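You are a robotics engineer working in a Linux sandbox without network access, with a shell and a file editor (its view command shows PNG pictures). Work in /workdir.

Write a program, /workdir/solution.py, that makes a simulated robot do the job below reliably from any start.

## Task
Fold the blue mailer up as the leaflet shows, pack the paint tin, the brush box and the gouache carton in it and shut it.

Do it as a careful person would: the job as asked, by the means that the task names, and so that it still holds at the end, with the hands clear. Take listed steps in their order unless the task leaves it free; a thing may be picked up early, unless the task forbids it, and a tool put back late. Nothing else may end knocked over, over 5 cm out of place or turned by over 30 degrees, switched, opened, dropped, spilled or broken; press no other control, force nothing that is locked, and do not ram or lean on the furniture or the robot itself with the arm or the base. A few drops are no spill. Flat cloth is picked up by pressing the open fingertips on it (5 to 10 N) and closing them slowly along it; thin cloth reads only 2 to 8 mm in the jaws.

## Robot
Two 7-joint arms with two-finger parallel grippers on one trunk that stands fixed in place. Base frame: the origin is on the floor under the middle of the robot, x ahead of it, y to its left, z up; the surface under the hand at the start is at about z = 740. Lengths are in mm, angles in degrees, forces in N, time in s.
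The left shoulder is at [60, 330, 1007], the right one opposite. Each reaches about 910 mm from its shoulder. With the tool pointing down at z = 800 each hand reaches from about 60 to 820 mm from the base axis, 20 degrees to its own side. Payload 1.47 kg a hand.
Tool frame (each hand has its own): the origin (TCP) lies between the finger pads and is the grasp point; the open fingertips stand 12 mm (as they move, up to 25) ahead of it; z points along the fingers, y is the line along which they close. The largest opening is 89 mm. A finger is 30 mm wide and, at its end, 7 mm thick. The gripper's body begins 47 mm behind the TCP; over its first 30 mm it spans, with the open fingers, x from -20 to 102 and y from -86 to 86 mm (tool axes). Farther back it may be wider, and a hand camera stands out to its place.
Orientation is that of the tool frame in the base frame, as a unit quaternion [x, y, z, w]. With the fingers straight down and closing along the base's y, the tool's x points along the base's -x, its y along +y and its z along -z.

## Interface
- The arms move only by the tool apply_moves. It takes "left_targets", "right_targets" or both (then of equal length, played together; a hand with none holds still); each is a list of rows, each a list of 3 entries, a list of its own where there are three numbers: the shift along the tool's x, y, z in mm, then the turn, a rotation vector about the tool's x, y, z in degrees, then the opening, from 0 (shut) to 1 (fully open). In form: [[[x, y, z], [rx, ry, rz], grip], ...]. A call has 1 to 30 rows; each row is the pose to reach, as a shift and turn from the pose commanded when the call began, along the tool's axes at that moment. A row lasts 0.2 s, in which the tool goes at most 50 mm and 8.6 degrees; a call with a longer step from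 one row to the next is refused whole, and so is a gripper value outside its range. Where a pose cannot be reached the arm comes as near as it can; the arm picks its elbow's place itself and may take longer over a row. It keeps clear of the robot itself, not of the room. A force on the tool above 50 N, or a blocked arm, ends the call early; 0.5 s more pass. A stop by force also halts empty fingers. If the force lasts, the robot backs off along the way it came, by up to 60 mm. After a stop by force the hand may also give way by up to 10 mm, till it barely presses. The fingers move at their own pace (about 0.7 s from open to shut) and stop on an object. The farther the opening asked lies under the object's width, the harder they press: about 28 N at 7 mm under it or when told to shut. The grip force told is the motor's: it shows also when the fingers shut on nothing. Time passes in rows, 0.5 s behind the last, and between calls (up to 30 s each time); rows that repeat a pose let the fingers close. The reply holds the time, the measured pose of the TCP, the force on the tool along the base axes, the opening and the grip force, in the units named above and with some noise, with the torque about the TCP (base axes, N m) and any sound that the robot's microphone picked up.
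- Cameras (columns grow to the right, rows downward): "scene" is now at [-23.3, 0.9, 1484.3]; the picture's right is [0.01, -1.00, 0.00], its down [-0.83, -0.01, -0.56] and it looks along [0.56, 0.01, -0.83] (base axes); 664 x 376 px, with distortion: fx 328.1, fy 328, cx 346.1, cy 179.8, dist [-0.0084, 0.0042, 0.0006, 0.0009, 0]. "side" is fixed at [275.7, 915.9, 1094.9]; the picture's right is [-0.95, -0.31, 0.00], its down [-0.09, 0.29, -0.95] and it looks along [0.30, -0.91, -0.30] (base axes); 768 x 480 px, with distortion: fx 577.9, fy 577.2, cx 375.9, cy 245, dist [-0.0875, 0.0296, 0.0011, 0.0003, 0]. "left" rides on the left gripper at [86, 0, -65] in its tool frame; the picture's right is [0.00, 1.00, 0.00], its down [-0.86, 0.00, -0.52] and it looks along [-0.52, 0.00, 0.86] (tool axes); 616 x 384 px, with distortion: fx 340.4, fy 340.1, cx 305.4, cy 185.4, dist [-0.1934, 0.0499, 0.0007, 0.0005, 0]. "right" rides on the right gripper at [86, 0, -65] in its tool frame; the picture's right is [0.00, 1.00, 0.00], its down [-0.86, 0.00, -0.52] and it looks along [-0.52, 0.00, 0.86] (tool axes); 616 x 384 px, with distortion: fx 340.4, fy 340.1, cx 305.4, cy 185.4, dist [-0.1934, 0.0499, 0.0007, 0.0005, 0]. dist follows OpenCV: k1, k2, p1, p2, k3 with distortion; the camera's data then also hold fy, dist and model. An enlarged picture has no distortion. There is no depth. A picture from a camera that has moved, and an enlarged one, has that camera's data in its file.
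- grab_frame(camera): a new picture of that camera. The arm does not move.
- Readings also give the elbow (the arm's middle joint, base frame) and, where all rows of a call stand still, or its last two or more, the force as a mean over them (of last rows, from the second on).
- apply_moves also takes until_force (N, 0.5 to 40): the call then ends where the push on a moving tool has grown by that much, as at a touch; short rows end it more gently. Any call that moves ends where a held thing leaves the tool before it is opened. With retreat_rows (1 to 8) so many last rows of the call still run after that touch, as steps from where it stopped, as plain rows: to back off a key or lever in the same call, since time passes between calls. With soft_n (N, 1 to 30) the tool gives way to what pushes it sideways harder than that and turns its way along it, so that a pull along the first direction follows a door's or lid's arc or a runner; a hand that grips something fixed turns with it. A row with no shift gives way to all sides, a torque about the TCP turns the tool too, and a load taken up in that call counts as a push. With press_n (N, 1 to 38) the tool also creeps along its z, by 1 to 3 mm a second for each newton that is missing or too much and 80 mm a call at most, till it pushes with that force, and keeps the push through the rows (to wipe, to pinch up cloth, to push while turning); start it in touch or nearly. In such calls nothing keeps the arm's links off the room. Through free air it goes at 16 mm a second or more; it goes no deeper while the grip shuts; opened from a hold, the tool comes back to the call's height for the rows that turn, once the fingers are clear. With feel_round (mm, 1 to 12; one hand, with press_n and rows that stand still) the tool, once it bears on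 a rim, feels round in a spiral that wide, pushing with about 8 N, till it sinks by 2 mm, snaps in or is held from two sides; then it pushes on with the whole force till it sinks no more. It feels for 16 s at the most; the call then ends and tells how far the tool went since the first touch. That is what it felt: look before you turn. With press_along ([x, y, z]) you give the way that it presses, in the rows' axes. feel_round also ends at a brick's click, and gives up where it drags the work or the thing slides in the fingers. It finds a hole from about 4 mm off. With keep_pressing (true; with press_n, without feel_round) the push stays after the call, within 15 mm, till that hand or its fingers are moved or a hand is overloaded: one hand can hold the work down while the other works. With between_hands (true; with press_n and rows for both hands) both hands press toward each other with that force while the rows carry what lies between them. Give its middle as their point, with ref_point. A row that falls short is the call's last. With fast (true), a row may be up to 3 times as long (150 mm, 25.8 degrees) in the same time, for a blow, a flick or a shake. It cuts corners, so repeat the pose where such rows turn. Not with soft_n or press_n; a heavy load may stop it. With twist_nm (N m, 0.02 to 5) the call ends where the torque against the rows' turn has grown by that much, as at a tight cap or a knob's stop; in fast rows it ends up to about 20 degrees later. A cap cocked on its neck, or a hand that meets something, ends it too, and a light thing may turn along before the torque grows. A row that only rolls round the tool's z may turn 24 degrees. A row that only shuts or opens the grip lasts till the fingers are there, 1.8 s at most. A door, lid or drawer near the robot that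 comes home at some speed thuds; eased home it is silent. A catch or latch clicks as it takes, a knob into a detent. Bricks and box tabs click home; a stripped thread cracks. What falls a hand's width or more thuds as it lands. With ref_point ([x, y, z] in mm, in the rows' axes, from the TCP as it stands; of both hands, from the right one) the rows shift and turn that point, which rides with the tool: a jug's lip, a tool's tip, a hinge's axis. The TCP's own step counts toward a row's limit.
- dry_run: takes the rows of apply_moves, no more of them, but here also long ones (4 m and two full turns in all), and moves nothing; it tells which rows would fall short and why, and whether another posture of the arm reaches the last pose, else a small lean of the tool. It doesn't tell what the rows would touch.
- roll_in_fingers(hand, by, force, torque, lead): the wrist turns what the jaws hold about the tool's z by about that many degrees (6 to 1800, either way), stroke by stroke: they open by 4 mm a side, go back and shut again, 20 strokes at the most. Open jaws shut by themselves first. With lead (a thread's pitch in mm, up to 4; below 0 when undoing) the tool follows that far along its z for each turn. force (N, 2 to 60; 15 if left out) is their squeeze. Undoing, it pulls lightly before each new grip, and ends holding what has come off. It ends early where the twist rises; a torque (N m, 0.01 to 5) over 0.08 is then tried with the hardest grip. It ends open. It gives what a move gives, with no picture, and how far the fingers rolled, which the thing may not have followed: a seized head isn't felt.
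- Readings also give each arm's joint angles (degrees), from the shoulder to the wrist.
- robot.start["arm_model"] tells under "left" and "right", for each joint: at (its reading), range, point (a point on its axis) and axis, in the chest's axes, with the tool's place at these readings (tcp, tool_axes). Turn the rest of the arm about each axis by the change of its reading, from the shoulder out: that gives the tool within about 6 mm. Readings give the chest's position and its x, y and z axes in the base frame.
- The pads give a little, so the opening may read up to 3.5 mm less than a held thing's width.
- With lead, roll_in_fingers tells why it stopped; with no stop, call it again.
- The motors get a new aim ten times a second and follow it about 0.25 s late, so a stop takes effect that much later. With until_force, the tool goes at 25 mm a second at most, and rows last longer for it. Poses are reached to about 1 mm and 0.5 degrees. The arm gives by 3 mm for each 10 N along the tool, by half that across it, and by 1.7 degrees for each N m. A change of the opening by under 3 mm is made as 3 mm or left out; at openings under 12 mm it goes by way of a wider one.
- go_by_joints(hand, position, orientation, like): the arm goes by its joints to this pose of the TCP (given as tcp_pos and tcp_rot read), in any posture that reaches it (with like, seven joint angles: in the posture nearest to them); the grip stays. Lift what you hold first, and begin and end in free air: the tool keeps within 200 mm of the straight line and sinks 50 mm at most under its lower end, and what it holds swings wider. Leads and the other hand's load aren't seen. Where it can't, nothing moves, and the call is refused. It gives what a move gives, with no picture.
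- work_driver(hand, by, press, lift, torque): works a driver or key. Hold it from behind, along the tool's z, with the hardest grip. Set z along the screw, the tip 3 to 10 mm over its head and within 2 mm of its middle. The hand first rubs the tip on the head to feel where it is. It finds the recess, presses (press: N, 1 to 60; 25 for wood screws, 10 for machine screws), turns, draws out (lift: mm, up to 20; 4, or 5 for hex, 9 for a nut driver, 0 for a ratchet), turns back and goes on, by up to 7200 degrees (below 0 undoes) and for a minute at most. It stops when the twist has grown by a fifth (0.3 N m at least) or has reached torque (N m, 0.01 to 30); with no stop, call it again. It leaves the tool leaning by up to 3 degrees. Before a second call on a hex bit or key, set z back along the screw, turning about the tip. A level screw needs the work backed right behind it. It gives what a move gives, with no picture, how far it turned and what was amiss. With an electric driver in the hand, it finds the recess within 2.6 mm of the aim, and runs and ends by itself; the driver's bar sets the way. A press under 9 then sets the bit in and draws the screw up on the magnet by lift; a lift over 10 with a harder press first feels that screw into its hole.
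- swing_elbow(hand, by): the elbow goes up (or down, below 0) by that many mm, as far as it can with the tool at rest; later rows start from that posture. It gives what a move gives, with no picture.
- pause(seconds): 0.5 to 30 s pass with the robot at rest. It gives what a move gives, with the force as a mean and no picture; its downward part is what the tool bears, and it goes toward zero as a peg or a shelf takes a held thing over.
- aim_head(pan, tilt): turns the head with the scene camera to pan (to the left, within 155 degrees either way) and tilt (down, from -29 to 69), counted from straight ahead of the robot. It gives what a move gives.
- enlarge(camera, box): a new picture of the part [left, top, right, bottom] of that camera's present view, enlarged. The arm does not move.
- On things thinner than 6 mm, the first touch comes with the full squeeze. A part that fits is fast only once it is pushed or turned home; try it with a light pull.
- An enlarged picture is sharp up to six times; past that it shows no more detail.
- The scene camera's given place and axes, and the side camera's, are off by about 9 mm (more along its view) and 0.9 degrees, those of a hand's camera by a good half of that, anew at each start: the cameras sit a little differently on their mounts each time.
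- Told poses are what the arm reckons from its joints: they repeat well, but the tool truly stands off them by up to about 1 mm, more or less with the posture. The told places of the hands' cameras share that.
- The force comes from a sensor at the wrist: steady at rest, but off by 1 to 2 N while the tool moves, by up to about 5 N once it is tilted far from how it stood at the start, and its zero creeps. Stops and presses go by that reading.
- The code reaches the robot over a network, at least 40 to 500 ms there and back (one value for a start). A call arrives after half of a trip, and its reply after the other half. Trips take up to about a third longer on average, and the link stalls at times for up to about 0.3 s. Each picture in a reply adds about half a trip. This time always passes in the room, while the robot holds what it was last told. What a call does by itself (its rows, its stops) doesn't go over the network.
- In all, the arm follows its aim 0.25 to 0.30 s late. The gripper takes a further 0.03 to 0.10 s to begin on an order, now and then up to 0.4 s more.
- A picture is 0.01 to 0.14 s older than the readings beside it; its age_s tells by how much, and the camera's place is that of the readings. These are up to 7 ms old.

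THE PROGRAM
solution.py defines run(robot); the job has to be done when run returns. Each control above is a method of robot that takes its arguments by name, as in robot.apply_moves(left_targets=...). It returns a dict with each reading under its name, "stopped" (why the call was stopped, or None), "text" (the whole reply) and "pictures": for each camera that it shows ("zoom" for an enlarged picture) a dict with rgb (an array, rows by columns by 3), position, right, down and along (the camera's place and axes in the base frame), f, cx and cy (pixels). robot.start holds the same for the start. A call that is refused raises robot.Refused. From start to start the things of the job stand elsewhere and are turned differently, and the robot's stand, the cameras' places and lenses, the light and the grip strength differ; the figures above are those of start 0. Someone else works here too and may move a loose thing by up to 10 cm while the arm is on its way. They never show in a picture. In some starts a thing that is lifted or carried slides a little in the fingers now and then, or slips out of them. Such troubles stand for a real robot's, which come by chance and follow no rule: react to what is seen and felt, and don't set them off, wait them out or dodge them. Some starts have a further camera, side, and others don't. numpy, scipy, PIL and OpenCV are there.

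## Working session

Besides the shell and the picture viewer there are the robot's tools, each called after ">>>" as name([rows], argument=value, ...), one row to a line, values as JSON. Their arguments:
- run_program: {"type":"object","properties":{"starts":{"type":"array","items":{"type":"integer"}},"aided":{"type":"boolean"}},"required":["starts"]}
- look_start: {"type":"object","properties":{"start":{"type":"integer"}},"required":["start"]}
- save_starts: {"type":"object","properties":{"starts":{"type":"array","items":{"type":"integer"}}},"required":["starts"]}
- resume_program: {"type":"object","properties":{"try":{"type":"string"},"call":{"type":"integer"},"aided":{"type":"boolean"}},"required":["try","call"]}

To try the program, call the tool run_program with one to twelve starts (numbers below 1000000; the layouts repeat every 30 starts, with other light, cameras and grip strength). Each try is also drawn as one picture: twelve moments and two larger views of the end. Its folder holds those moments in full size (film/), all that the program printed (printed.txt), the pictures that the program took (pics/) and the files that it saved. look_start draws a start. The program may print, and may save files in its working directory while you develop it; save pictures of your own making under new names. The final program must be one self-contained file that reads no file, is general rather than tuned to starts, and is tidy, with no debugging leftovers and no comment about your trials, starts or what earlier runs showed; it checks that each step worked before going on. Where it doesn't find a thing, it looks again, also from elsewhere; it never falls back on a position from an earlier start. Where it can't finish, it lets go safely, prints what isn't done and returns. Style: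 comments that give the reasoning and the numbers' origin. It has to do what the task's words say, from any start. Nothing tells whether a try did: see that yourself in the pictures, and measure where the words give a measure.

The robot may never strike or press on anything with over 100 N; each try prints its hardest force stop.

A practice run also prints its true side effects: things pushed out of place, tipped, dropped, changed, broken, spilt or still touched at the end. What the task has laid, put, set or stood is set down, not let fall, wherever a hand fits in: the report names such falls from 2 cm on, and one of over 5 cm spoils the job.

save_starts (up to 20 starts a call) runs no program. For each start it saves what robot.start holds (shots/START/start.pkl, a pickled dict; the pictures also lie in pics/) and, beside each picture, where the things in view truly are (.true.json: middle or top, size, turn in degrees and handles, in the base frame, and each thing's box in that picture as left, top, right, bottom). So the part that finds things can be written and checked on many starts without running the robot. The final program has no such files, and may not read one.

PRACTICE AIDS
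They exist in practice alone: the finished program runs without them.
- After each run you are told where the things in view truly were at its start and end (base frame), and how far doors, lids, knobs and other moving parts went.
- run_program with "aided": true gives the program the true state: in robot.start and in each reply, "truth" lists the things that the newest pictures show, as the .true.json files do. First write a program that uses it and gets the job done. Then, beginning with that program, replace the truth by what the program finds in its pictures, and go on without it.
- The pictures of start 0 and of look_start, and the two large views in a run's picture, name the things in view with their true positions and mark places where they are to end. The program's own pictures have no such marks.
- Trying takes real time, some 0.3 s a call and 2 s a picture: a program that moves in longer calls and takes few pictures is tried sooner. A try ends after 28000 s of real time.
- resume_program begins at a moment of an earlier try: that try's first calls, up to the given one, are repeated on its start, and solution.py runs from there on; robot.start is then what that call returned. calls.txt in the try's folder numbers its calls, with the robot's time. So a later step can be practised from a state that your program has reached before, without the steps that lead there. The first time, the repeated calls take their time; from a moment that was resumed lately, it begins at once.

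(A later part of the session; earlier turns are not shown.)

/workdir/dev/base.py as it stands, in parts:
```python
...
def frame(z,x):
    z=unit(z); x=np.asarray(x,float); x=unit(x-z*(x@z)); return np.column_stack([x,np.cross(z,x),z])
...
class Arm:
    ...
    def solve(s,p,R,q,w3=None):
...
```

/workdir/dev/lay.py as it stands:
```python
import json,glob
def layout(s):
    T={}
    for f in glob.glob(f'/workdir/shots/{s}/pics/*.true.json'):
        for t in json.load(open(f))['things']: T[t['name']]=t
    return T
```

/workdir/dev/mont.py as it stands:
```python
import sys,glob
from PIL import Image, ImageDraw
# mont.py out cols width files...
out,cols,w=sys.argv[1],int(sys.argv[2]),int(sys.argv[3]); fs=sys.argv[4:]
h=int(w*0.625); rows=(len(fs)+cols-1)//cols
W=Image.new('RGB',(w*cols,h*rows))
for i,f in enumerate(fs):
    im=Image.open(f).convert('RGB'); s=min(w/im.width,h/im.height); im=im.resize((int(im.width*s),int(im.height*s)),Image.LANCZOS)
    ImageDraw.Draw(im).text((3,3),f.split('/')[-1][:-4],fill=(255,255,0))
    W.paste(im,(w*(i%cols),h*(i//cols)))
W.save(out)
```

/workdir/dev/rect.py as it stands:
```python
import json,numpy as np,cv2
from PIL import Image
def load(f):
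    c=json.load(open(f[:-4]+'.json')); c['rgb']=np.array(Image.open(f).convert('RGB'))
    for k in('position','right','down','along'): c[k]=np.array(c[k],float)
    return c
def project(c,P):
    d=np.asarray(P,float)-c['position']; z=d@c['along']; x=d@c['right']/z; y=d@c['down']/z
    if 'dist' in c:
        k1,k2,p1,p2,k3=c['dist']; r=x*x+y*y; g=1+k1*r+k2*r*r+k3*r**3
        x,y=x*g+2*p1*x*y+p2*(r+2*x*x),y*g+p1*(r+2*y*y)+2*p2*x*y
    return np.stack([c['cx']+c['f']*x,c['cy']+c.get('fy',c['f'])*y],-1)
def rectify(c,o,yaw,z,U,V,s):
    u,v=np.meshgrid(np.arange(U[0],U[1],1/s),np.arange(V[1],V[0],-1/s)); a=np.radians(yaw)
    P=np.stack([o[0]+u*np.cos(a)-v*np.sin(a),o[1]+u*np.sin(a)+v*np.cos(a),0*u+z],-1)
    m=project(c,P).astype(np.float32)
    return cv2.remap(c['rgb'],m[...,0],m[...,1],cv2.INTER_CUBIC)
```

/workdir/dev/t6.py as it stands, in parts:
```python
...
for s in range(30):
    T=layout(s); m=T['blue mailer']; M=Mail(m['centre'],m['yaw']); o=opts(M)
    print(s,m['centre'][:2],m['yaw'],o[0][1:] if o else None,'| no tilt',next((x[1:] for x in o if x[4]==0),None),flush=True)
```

```bash
mkdir -p /workdir/src; cd /workdir/src; cat > 1_rig.py <<'E'
"""Fold a die-cut mailer, pack three goods in it and shut it, with two arms.

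The mailer weighs under a newton and its creases are far stiffer than its grip on the table, so
one hand always holds it while the other folds.  Folded card springs back: a crease keeps about
0.63 of (fold - 8 degrees) after some seconds, so every panel is folded well past its place.

A jointed model of the mailer is fitted to the pictures before and after each step.  The fit says
where to go and whether the step worked; a step that did not is tried again.

Lengths are in mm, angles in degrees, forces in N.
"""
import math
import re
from collections import namedtuple

import cv2
import numpy as np
from scipy.spatial.transform import Rotation


class Trouble(Exception):
    """A step did not go as meant; the hands let go and it may be tried again."""


# ---------------------------------------------------------------------------------- geometry

TABLE = 740.0
UP = np.array([0.0, 0.0, 1.0])
DOWN = -UP
LEFT, RIGHT = -1, 1                  # a side is also the sign of the mailer's u on that side
HAND = {LEFT: "left", RIGHT: "right"}

FULL = 88.8                          # the largest opening, as it reads
TIP = 24.0                           # shut fingertips stand this far ahead of the TCP
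PAD = 6.3                            # a fingertip's thickness
PAD_HALF = 15.0                      # and half its width

# A pose of a hand: the TCP, the tool's axes as columns, the opening.  None leaves a part as it is.
Pose = namedtuple("Pose", "p R gap")
STAY = Pose(None, None, None)


def sin(angle):
    return math.sin(math.radians(angle))


def cos(angle):
    return math.cos(math.radians(angle))


def vec(*parts):
    return np.array(parts, float)


def unit(v):
    return np.asarray(v, float) / np.linalg.norm(v)


def turned(axis, angle):
    return Rotation.from_rotvec(unit(axis) * math.radians(angle)).as_matrix()


def turn_of(R):
    """The rotation vector of R, in degrees."""
    return np.degrees(Rotation.from_matrix(R).as_rotvec())


def wrap(angle, period=360):
    return (angle + period / 2) % period - period / 2


def tip_ahead(gap):
    """How far the fingertips stand ahead of the TCP: they swing on links 55 mm long."""
    return math.sqrt(55 ** 2 - (gap / 2 - 8.9) ** 2) - 30


def jaws(gap):
    return Pose(None, None, gap)


def wait(seconds):
    return [STAY] * round(seconds / 0.2)


def shifted(pose, by):
    return pose._replace(p=pose.p + by)


def steps_between(a, b, step, turn):
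    """How many rows it takes from pose a to pose b."""
    swing = np.linalg.norm(turn_of(a.R.T @ b.R))
    return max(1, math.ceil(max(np.linalg.norm(b.p - a.p) / step, swing / turn) - 1e-6))


def between(a, b, count):
    """Poses on the straight way from a (left out) to b, all with b's opening."""
    swing = Rotation.from_matrix(a.R.T @ b.R).as_rotvec()
    return [Pose(a.p + (b.p - a.p) * t, a.R @ Rotation.from_rotvec(swing * t).as_matrix(), b.gap)
            for t in np.arange(1, count + 1) / count]


class Place:
    """A frame on the table.  For the mailer, u runs to its right, v to its back and w up."""

    def __init__(self, x, y, yaw):
        self.x, self.y, self.yaw = float(x), float(y), float(yaw)
        self.origin = vec(x, y, TABLE)
        self.R = turned(UP, yaw)

    def world(self, points):
        return self.origin + np.asarray(points, float) @ self.R.T

    def local(self, points):
        return (np.asarray(points, float) - self.origin) @ self.R

    def pose(self, at, z, x, gap=None, spot=(0, 0, TIP)):
        """The hand with its z and x axes along these, and the given spot of the tool at a point."""
        z = unit(z)
        x = unit(x - z * (z @ x))
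        R = self.R @ np.column_stack([x, np.cross(z, x), z])
        return Pose(self.world(at) - R @ spot, R, gap)

    def apart(self, other):
        """The distance and the turn to another place."""
        return math.hypot(other.x - self.x, other.y - self.y), abs(wrap(other.yaw - self.yaw))


BASE = Place(0, 0, 0)


# -------------------------------------------------------------------------------------- arms

Plan = namedtuple("Plan", "score postures")

ELBOW_BOUND = -375.0     # the table's right end abuts a wall: that elbow stays by its shoulder
WRIST_LEVER = 200.0      # weighs a radian of turn against mm of shift in the inverse kinematics


class Arm:
    """One arm's kinematics, to choose postures and to foresee where the links will be."""

    def __init__(self, model, chest, chest_axes):
        axes = np.array(chest_axes, float)
        self.at = np.array(model["at"], float)
        self.low, self.high = np.array(model["range"], float).T
        self.points = chest + np.array(model["point"]) @ axes
        self.axes = np.array([unit(a) for a in model["axis"]]) @ axes
        self.tcp = chest + np.array(model["tcp"]) @ axes
        self.tool = (np.array(model["tool_axes"]) @ axes).T

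    def forward(self, q):
        """The TCP, the tool's axes, and a point on and the direction of each joint's axis."""
        turns = Rotation.from_rotvec(self.axes * np.radians(q - self.at)[:, None]).as_matrix()
        R, t = np.eye(3), np.zeros(3)
        points, axes = np.empty((7, 3)), np.empty((7, 3))
        for i, turn in enumerate(turns):
            points[i], axes[i] = R @ self.points[i] + t, R @ self.axes[i]
            t = t + R @ (self.points[i] - turn @ self.points[i])
            R = R @ turn
        return R @ self.tcp + t, R @ self.tool, points, axes

    def reach(self, pose, q, fresh=False):
        """The posture for a pose by least joint motion from q, as the robot does it in rows.

        A fresh search keeps q's swing of the elbow (joint 3) and stays within the joints' ranges.
        """
        for _ in range(50 if fresh else 15):
            p, R, points, axes = self.forward(q)
            error = np.r_[pose.p - p, WRIST_LEVER * np.radians(turn_of(pose.R @ R.T))]
            if np.linalg.norm(error) < 0.5:
                return q
            J = np.vstack([np.cross(axes, p - points).T, WRIST_LEVER * axes.T])
            if fresh:
                J[:, 2] = 0
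            step = np.degrees(J.T @ np.linalg.solve(J @ J.T + 30 * np.eye(6), error))
            q = q + step * min(1, 25 / np.abs(step).max())
            if fresh:
                q = np.clip(np.r_[q[:6], wrap(q[6])], self.low, self.high)
        return None

    def follow(self, q, way):
        """The postures along a way that begins at posture q, or None if it is out of reach."""
        postures = [q]
        for a, b in zip(way, way[1:]):
            for pose in between(a, b, steps_between(a, b, 50, 15)):
                postures.append(self.reach(pose, postures[-1]))
                if postures[-1] is None:
                    return None
        return np.array(postures)

    def rate(self, postures):
        """The room left in the joints (30 degrees are plenty), less a price for odd postures."""
        room = min(np.minimum(postures - self.low, self.high - postures).min(),
                   postures[:, 3].min() - 25, 30)          # a straight elbow has no reach left
        elbow = min(self.forward(q)[2][3][1] for q in postures[::3])
        return room - abs(postures[0, 2]) / 8 - max(0, ELBOW_BOUND - elbow) / 3

    def plan(self, way):
        """The best postures for a way; the score is below zero if there are no good ones."""
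        toward = way[0].p - self.points[0]
        heading = math.degrees(math.atan2(toward[1], toward[0])) * self.axes[0][2]
        best = Plan(-99, None)
        for swing in (0, 25, -25):
            found = []
            for roll in (0, 90, -90):
                q = self.reach(way[0], vec(heading, 10, swing, 100, roll, 70, 0), fresh=True)
                if q is None or any(np.abs(q - other).max() < 10 for other in found):
                    continue
                found.append(q)
                postures = self.follow(q, way)
                if postures is not None and self.rate(postures) > best.score:
                    best = Plan(self.rate(postures), postures)
            if best.score > 25:
                break
        return best

    def balls(self, q, gap):
        """Balls (x, y, z, radius) that cover the arm and hand; the sizes are off its pictures."""
        p, R, at, axes = self.forward(q)
        bend = at[4] - axes[4] * 342.5 * np.sign(axes[4] @ (at[4] - at[3]))
        links = ((at[0], at[2], 62), (at[3] - 40 * axes[3], at[3] + 40 * axes[3], 62),
                 (at[3], bend, 58), (bend, at[4], 52),
                 (at[4] - 40 * axes[5], at[4] + 40 * axes[5], 52), (at[6] - 110 * R[:, 2], at[6], 46))
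        balls = [(*point, radius) for a, b, radius in links
                 for point in np.linspace(a, b, int(np.linalg.norm(b - a) / 40) + 2)]
        hand = [(0, 0, -120, 42), (-36, 0, -100, 28), (86, 0, -65, 25), (55, 0, -85, 22)]
        for s in (-1, 1):
            hand += [(0, 18 * s, -80, 38), (0, (36 + 0.36 * gap) * s, -48, 22),
                     (0, (gap / 2 + 8) * s, -18, 20), (0, (gap / 2 + 2) * s, tip_ahead(gap) - 14, 17)]
        return np.array(balls + [(*(p + R @ ball[:3]), ball[3]) for ball in hand])


def clearance(balls, others):
    """The least gap between two sets of balls."""
    distance = np.linalg.norm(balls[:, None, :3] - others[None, :, :3], axis=2)
    return (distance - balls[:, None, 3] - others[None, :, 3]).min()


# Where the hands wait: high up, beside the work and out of the head camera's view of it.
PARK = {LEFT: BASE.pose((390, 500, 260), DOWN, vec(1, -1, 0)),
        RIGHT: BASE.pose((390, -290, 280), DOWN, vec(1, 1, 0))}


class Rig:
    """The robot's controls in terms of poses in the base frame."""

    def __init__(self, robot):
        self.robot = robot
        self.now = start = robot.start
        self.arms = {side: Arm(start["arm_model"][hand], np.array(start["chest position"]),
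                               start["chest axes"]) for side, hand in HAND.items()}
        self.told = {side: self.measured(side) for side in HAND}
        self.holds = {}                        # side: the opening under which the thing is lost
        self.clicks = 0
        self.things = lambda: np.zeros((0, 4))   # balls for what stands on the table

    def call(self, control, **arguments):
        try:
            self.now = getattr(self.robot, control)(**arguments)
        except self.robot.Refused as refusal:
            raise Trouble(f"{control} was refused: {refusal}") from None
        self.clicks += sum(line.count("click") for line in self.now["text"].splitlines()
                           if line.startswith("heard"))
        return self.now

    def read(self, side, name):
        return np.array(self.now[f"{HAND[side]}_{name}"], float)

    def opening(self, side):
        return float(self.read(side, "opening"))

    def measured(self, side):
        R = Rotation.from_quat(self.read(side, "tcp_rot")).as_matrix()
        return Pose(self.read(side, "tcp_pos"), R, min(self.opening(side), FULL))

    def spot(self, side, spot=(0, 0, TIP)):
        pose = self.measured(side)
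        return pose.p + pose.R @ spot

    def balls(self, side):
        return self.arms[side].balls(self.read(side, "joint angles"), self.opening(side))

    def move(self, ways, step=40, turn=8, **options):
        """Play a way (a list of poses) for one hand or both; the n-th poses are reached together.

        step and turn are the mm and degrees per row.  Returns whether until_force ended it.
        """
        rows = {side: [self.told[side]] for side in ways}
        for i in range(max(map(len, ways.values()))):
            goals = {}
            for side, way in ways.items():
                goal = way[i] if i < len(way) else STAY
                goals[side] = Pose(*(old if new is None else new
                                     for old, new in zip(rows[side][-1], goal)))
            count = max(steps_between(rows[side][-1], goals[side], step, turn) for side in ways)
            for side in ways:
                rows[side] += between(rows[side][-1], goals[side], count)
        done, total = 0, len(next(iter(rows.values()))) - 1
        while done < total:
            batch = {side: rows[side][done + 1:done + 31] for side in ways}
            stop = self.play(batch, options)
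            if "as much as was asked" in stop:
                return True
            if "left the tool" in stop:
                # A panel that springs off a pushing finger is reported like this too.  Nothing
                # that was held is lost (play has seen to that), so go on from the same row.
                done += int(re.search(r"row (\d+)", stop).group(1))
                done -= done == total and "press_n" not in options and self.off(rows)
            elif stop:
                raise Trouble(stop)
            else:
                done += 30
        return False

    def off(self, rows):
        return any(np.linalg.norm(self.told[side].p - way[-1].p) > 1 for side, way in rows.items())

    def play(self, batch, options):
        """One call of apply_moves; returns why it stopped, or an empty text."""
        targets = {}
        for side, poses in batch.items():
            p, R, _ = self.told[side]
            targets[HAND[side] + "_targets"] = [
                [(R.T @ (pose.p - p)).tolist(), turn_of(R.T @ pose.R).tolist(), pose.gap / FULL]
                for pose in poses]
        reply = self.call("apply_moves", **targets, **options)
        stop = reply["stopped"] or ""
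        short = "hand out of reach" in reply["text"]
        for side, poses in batch.items():
            self.told[side] = poses[-1]
            if stop or short or "press_n" in options:
                self.told[side] = self.measured(side)._replace(gap=poses[-1].gap)
        if short:
            raise Trouble("a pose was out of reach")
        for side, least in list(self.holds.items()):
            if self.opening(side) < least:
                del self.holds[side]
                raise Trouble(f"the {HAND[side]} hand lost what it held")
        return stop

    def go(self, side, *way, **options):
        return self.move({side: way}, **options)

    def grip(self, side, what, width, gap=0):
        """Close on a thing of that width; a row of its own lasts till the fingers press."""
        self.go(side, jaws(gap))
        if not width - 1.6 - width / 10 < self.opening(side) < width + 3:
            raise Trouble(f"the {HAND[side]} hand did not get {what} "
                          f"(it reads {self.opening(side):.1f} mm)")
        self.holds[side] = max(width - 3.5, 1.2)

    def release(self, side, gap):
        self.holds.pop(side, None)
        self.go(side, jaws(gap))

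    def touch(self, side, pose, force=2):
        """Feel toward a pose that lies beyond a surface."""
        if not self.go(side, pose, step=1.5, until_force=force):
            raise Trouble(f"the {HAND[side]} hand felt nothing where it should")

    def press(self, side, force):
        """Bear straight down with that force until this hand is moved again."""
        self.go(side, *wait(1.6), press_n=force, keep_pressing=True,
                press_along=(self.told[side].R.T @ DOWN).tolist())

    def choose(self, side, ways):
        """The key of the way that suits the arm best."""
        return max(ways, key=lambda key: self.arms[side].plan(ways[key]).score)

    def fly(self, side, *way):
        """Go by joints to the first pose of a way, in the posture that suits all of the way."""
        arm = self.arms[side]
        plan = arm.plan(way)
        if plan.score < -10:
            raise Trouble(f"the {HAND[side]} arm cannot reach there")
        for route in self.routes(side, plan.postures[0], way[0]):
            try:
                for q, pose in route:
                    self.call("go_by_joints", hand=HAND[side], position=pose.p.tolist(),
                              orientation=Rotation.from_matrix(pose.R).as_quat().tolist(),
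                              like=q.tolist())
                    self.told[side] = pose._replace(gap=self.told[side].gap)
                    if self.now["stopped"]:
                        self.told[side] = self.measured(side)._replace(gap=self.told[side].gap)
                        raise Trouble(self.now["stopped"])
                return
            except Trouble as trouble:
                if "refused" not in str(trouble) or q is not route[0][0]:
                    raise
        raise Trouble(f"the {HAND[side]} arm found no way")

    def routes(self, side, goal, pose):
        """Ways by joints to a posture, the clear and short ones first.

        Joints move in step, so the hand swings wide; where that would brush something, the way
        leads over a higher pose above its start or end, or over the parking place.
        """
        arm, gap = self.arms[side], self.opening(side)
        here = self.read(side, "joint angles")
        obstacles = np.vstack([self.things(), self.balls(-side)])

        def room(q):
            balls = arm.balls(q, gap)
            over_table = (balls[:, 2] - balls[:, 3]).min() - TABLE - 25      # goods are 25 high
            from_wall = (balls[:, 1] - balls[:, 3]).min() - (ELBOW_BOUND - 105)
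            return min(clearance(balls, obstacles), over_table, from_wall)

        def above(q, low):
            high = shifted(low, UP * max(TABLE + 300 - low.p[2], 0))
            postures = arm.follow(q, [low, high])
            if postures is None or arm.rate(postures) < -10 or high.p[2] < low.p[2] + 30:
                return []
            return [(postures[-1], high)]

        rise, fall = above(here, self.measured(side)), above(goal, pose)
        park = [(arm.plan([PARK[side]]).postures[0], PARK[side])]
        wanted = min(20, room(here), room(goal)) - 3
        rated = []
        for via in ([], rise, fall, rise + fall, park, rise + park + fall):
            route = via + [(goal, pose)]
            corners = [here] + [q for q, _ in route]
            least = min(room(q) for a, b in zip(corners, corners[1:])
                        for q in np.linspace(a, b, int(np.abs(b - a).max() / 6) + 3))
            rated.append((min(least, wanted), route))
        return [route for _, route in sorted(rated, key=lambda pair: -pair[0])]

    def park(self, side):
        if np.linalg.norm(self.told[side].p - PARK[side].p) > 5:
            self.fly(side, PARK[side])
E
```

```text
(no output)
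```

```bash
cd /workdir/src; python3 - <<'E'
s=open('1_rig.py').read()
s=s.replace('''    """A step did not go as meant; the hands let go and it may be tried again."""
''','''    """A step did not go as meant; the hands let go and it may be tried again."""


class Refusal(Trouble):
    """The robot refused a call, and nothing has moved."""
''')
s=s.replace('raise Trouble(f"{control} was refused','raise Refusal(f"{control} was refused')
a=s.index('        done, total = 0, len(next'); b=s.index('    def play(')
s=s[:a]+'''        for first in range(1, len(rows[side]), 30):
            stop = self.play({side: rows[side][first:first + 30] for side in ways}, options)
            if "as much as was asked" in stop:
                return True
            if "left the tool" in stop:
                # A panel that springs off the fingers is reported like this too.  Nothing that
                # was held is lost (play has seen to that), so go on from the same row.
                row = first + int(re.search(r"row (\\d+)", stop).group(1)) - 1
                return self.move({side: rows[side][row:] or [STAY] for side in ways},
                                 step, turn, **options)
            if stop:
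                raise Trouble(stop)
        return False

'''+s[b:]
s=s.replace('''            except Trouble as trouble:
                if "refused" not in str(trouble) or q is not route[0][0]:
                    raise
''','''            except Refusal:
                continue
''')
open('1_rig.py','w').write(s)
E
cd /workdir; cat > dev/t7.py <<'E'
exec(open('/workdir/dev/rect.py').read())
import glob
T={t['name']:t for t in json.load(open('/workdir/shots/0/pics/000_scene.true.json'))['things']}
m=T['blue mailer']; out=[]
for f in sorted(glob.glob('/workdir/runs/004_start0/pics/0[23]*_left.png')):
    c=load(f); im=rectify(c,m['centre'],m['yaw'],743,(-270,270),(-150,330),2.5); out.append(im)
im=out[0].copy()
for u in range(-250,251,50): cv2.line(im,(int((u+270)*2.5),0),(int((u+270)*2.5),im.shape[0]),(255,255,0),1); cv2.putText(im,str(u),(int((u+270)*2.5)+2,12),0,0.4,(255,255,0))
for v in range(-150,330,50): cv2.line(im,(0,int((330-v)*2.5)),(im.shape[1],int((330-v)*2.5)),(255,255,0),1); cv2.putText(im,str(v),(2,int((330-v)*2.5)-2),0,0.4,(255,255,0))
Image.fromarray(im).save('/workdir/view/m.png')
E
python3 dev/t7.py
```

```text
(no output)
```

View /workdir/view/m.png

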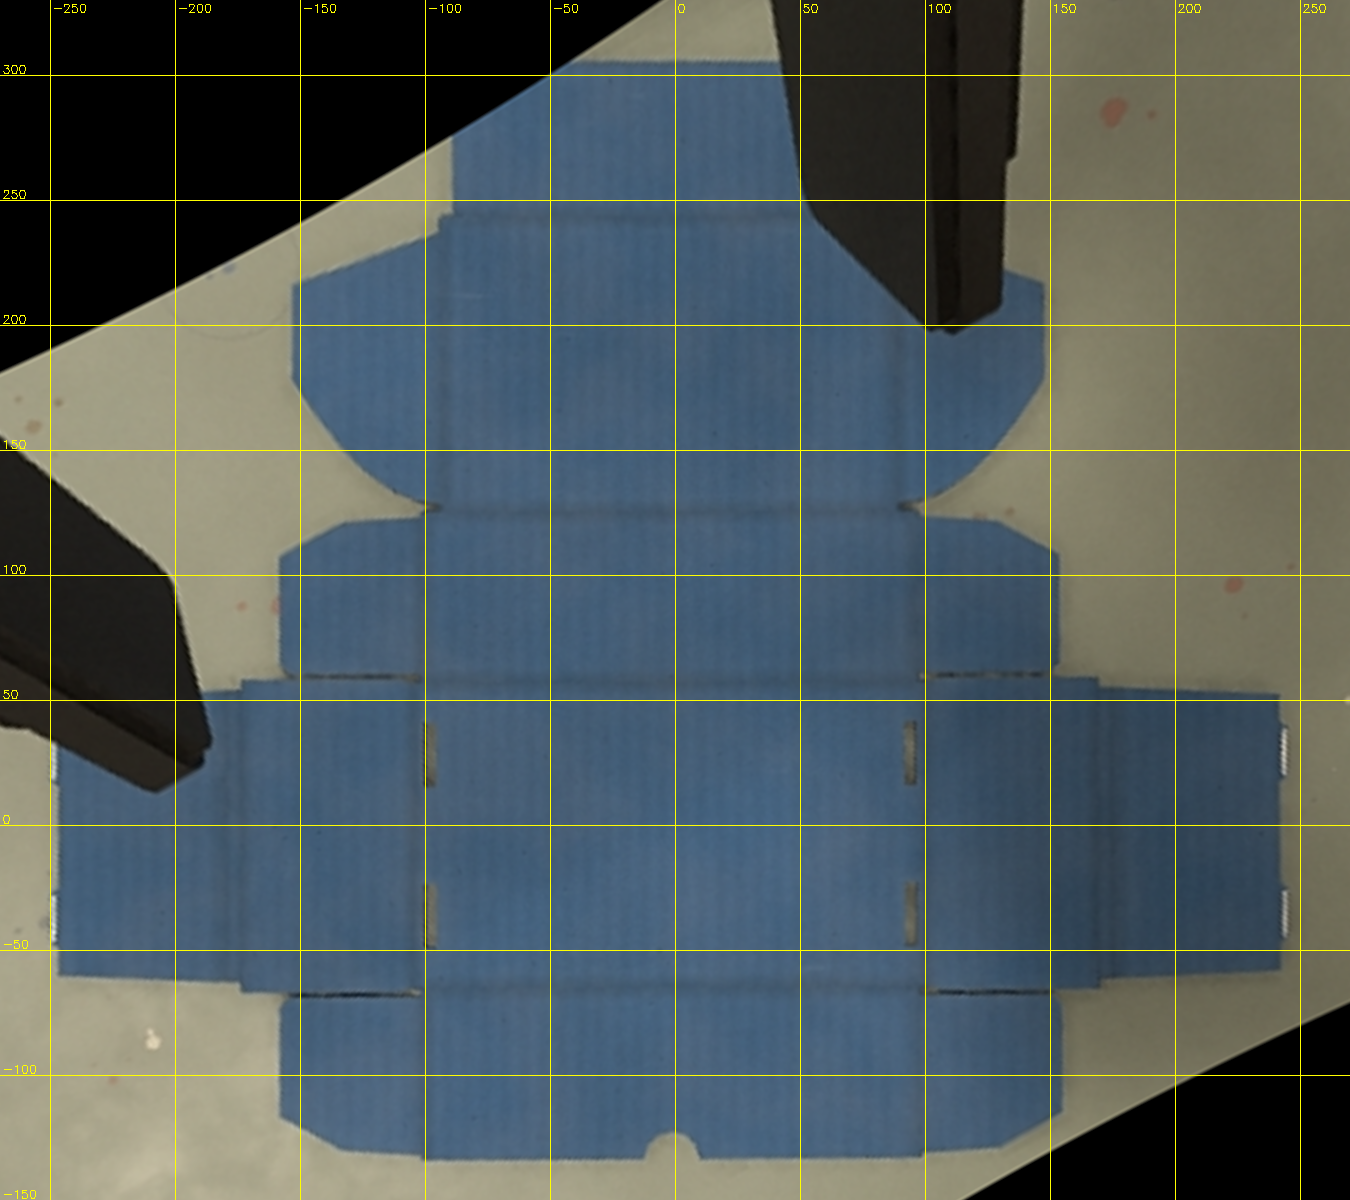

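```bash
cd /workdir; cat > dev/t8.py <<'E'
exec(open('/workdir/dev/rect.py').read()); exec(open('/workdir/dev/lay.py').read())
np.set_printoptions(precision=2,suppress=True,linewidth=200)
import collections
A=collections.defaultdict(list)
for s in range(30):
    T=layout(s)
    for cam in ('scene','left','right'):
        c=load(f'/workdir/shots/{s}/pics/000_{cam}.png'); H,W=c['rgb'].shape[:2]
        seen={t['name'] for t in json.load(open(f'/workdir/shots/{s}/pics/000_{cam}.true.json'))['things']}
        def col(t,du,dv,z,c0=(0,0)):
            im=rectify(c,t['centre'],t['yaw'],z,(c0[0]-du,c0[0]+du),(c0[1]-dv,c0[1]+dv),1); return np.median(im.reshape(-1,3),0)
        m=T['blue mailer']
        if cam!='scene': continue
        tab=np.median([col(m,20,20,740,p) for p in ((210,120),(-210,120),(210,-100),(-210,-100),(-290,0))],0)
        A['table'].append(tab); A['blue'].append(col(m,80,50,743)/tab)
        for n in ('paint tin','brush box','gouache carton','goods board'):
            if n in seen:
                # nearest patch of extreme colour round the true place
                t=T[n]; im=rectify(c,t['centre'],t['yaw'],t['foot_top_z'][1],(-30,30),(-22,22),1).reshape(-1,3).astype(float)/tab
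                k={'paint tin':im[:,0]/im[:,1],'brush box':im[:,1]/im[:,0],'gouache carton':im[:,2],'goods board':im[:,0]/im[:,2]}[n]
                if n=='goods board': A[n].append(col(t,8,60,749,(0,0))/tab if 0 else np.median(rectify(c,t['centre'],t['yaw'],749,(-80,80),(-100,100),1).reshape(-1,3),0)/tab)
                else: A[n].append(np.median(im[k>np.percentile(k,70)],0))
for n,a in A.items():
    a=np.array(a); l=np.log(np.stack([a[:,2]/a[:,0],a[:,1]/np.sqrt(a[:,0]*a[:,2]),a.mean(1)],1))
    print(n,len(a),'median',np.median(a,0),'| log B/R, G, lum: min',l.min(0),'5%',np.percentile(l,10,0),'med',np.median(l,0),'max',l.max(0))
E
python3 dev/t8.py; python3 dev/mont.py view/m.png 5 330 shots/{1,3,7,9,12,14,17,21,26,28}/pics/000_{left,right}.png
```

```text
table 30 median [147.5 149.5 136. ] | log B/R, G, lum: min [-0.44  0.04  4.37] 5% [-0.18  0.04  4.85] med [-0.12  0.06  4.97] max [0.   0.09 5.18]
blue 30 median [0.44 0.62 0.94] | log B/R, G, lum: min [-0.07 -0.06 -0.56] 5% [ 0.74 -0.05 -0.49] med [ 0.76 -0.04 -0.4 ] max [ 1.17 -0.02  0.26]
paint tin 30 median [0.88 0.26 0.23] | log B/R, G, lum: min [-1.54 -0.63 -1.43] 5% [-1.52 -0.59 -1.01] med [-1.37 -0.54 -0.79] max [-0.91 -0.4  -0.2 ]
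brush box 30 median [0.44 0.6  0.48] | log B/R, G, lum: min [-0.    0.18 -0.99] 5% [ 0.03  0.22 -0.84] med [ 0.06  0.27 -0.69] max [0.48 0.32 0.07]
gouache carton 30 median [1.23 1.15 1.17] | log B/R, G, lum: min [-0.29 -0.06 -0.59] 5% [-0.08 -0.05 -0.07] med [-0.05 -0.05  0.17] max [ 0.33 -0.03  0.86]
goods board 28 median [0.71 0.58 0.47] | log B/R, G, lum: min [-0.52 -0.04 -0.78] 5% [-0.49 -0.03 -0.68] med [-0.45 -0.01 -0.52] max [0.01 0.05 0.22]/workdir/dev/t8.py:20: RuntimeWarning: divide by zero encountered in divide
  k={'paint tin':im[:,0]/im[:,1],'brush box':im[:,1]/im[:,0],'gouache carton':im[:,2],'goods board':im[:,0]/im[:,2]}[n]
/workdir/dev/t8.py:20: RuntimeWarning: invalid value encountered in divide
  k={'paint tin':im[:,0]/im[:,1],'brush box':im[:,1]/im[:,0],'gouache carton':im[:,2],'goods board':im[:,0]/im[:,2]}[n]
```

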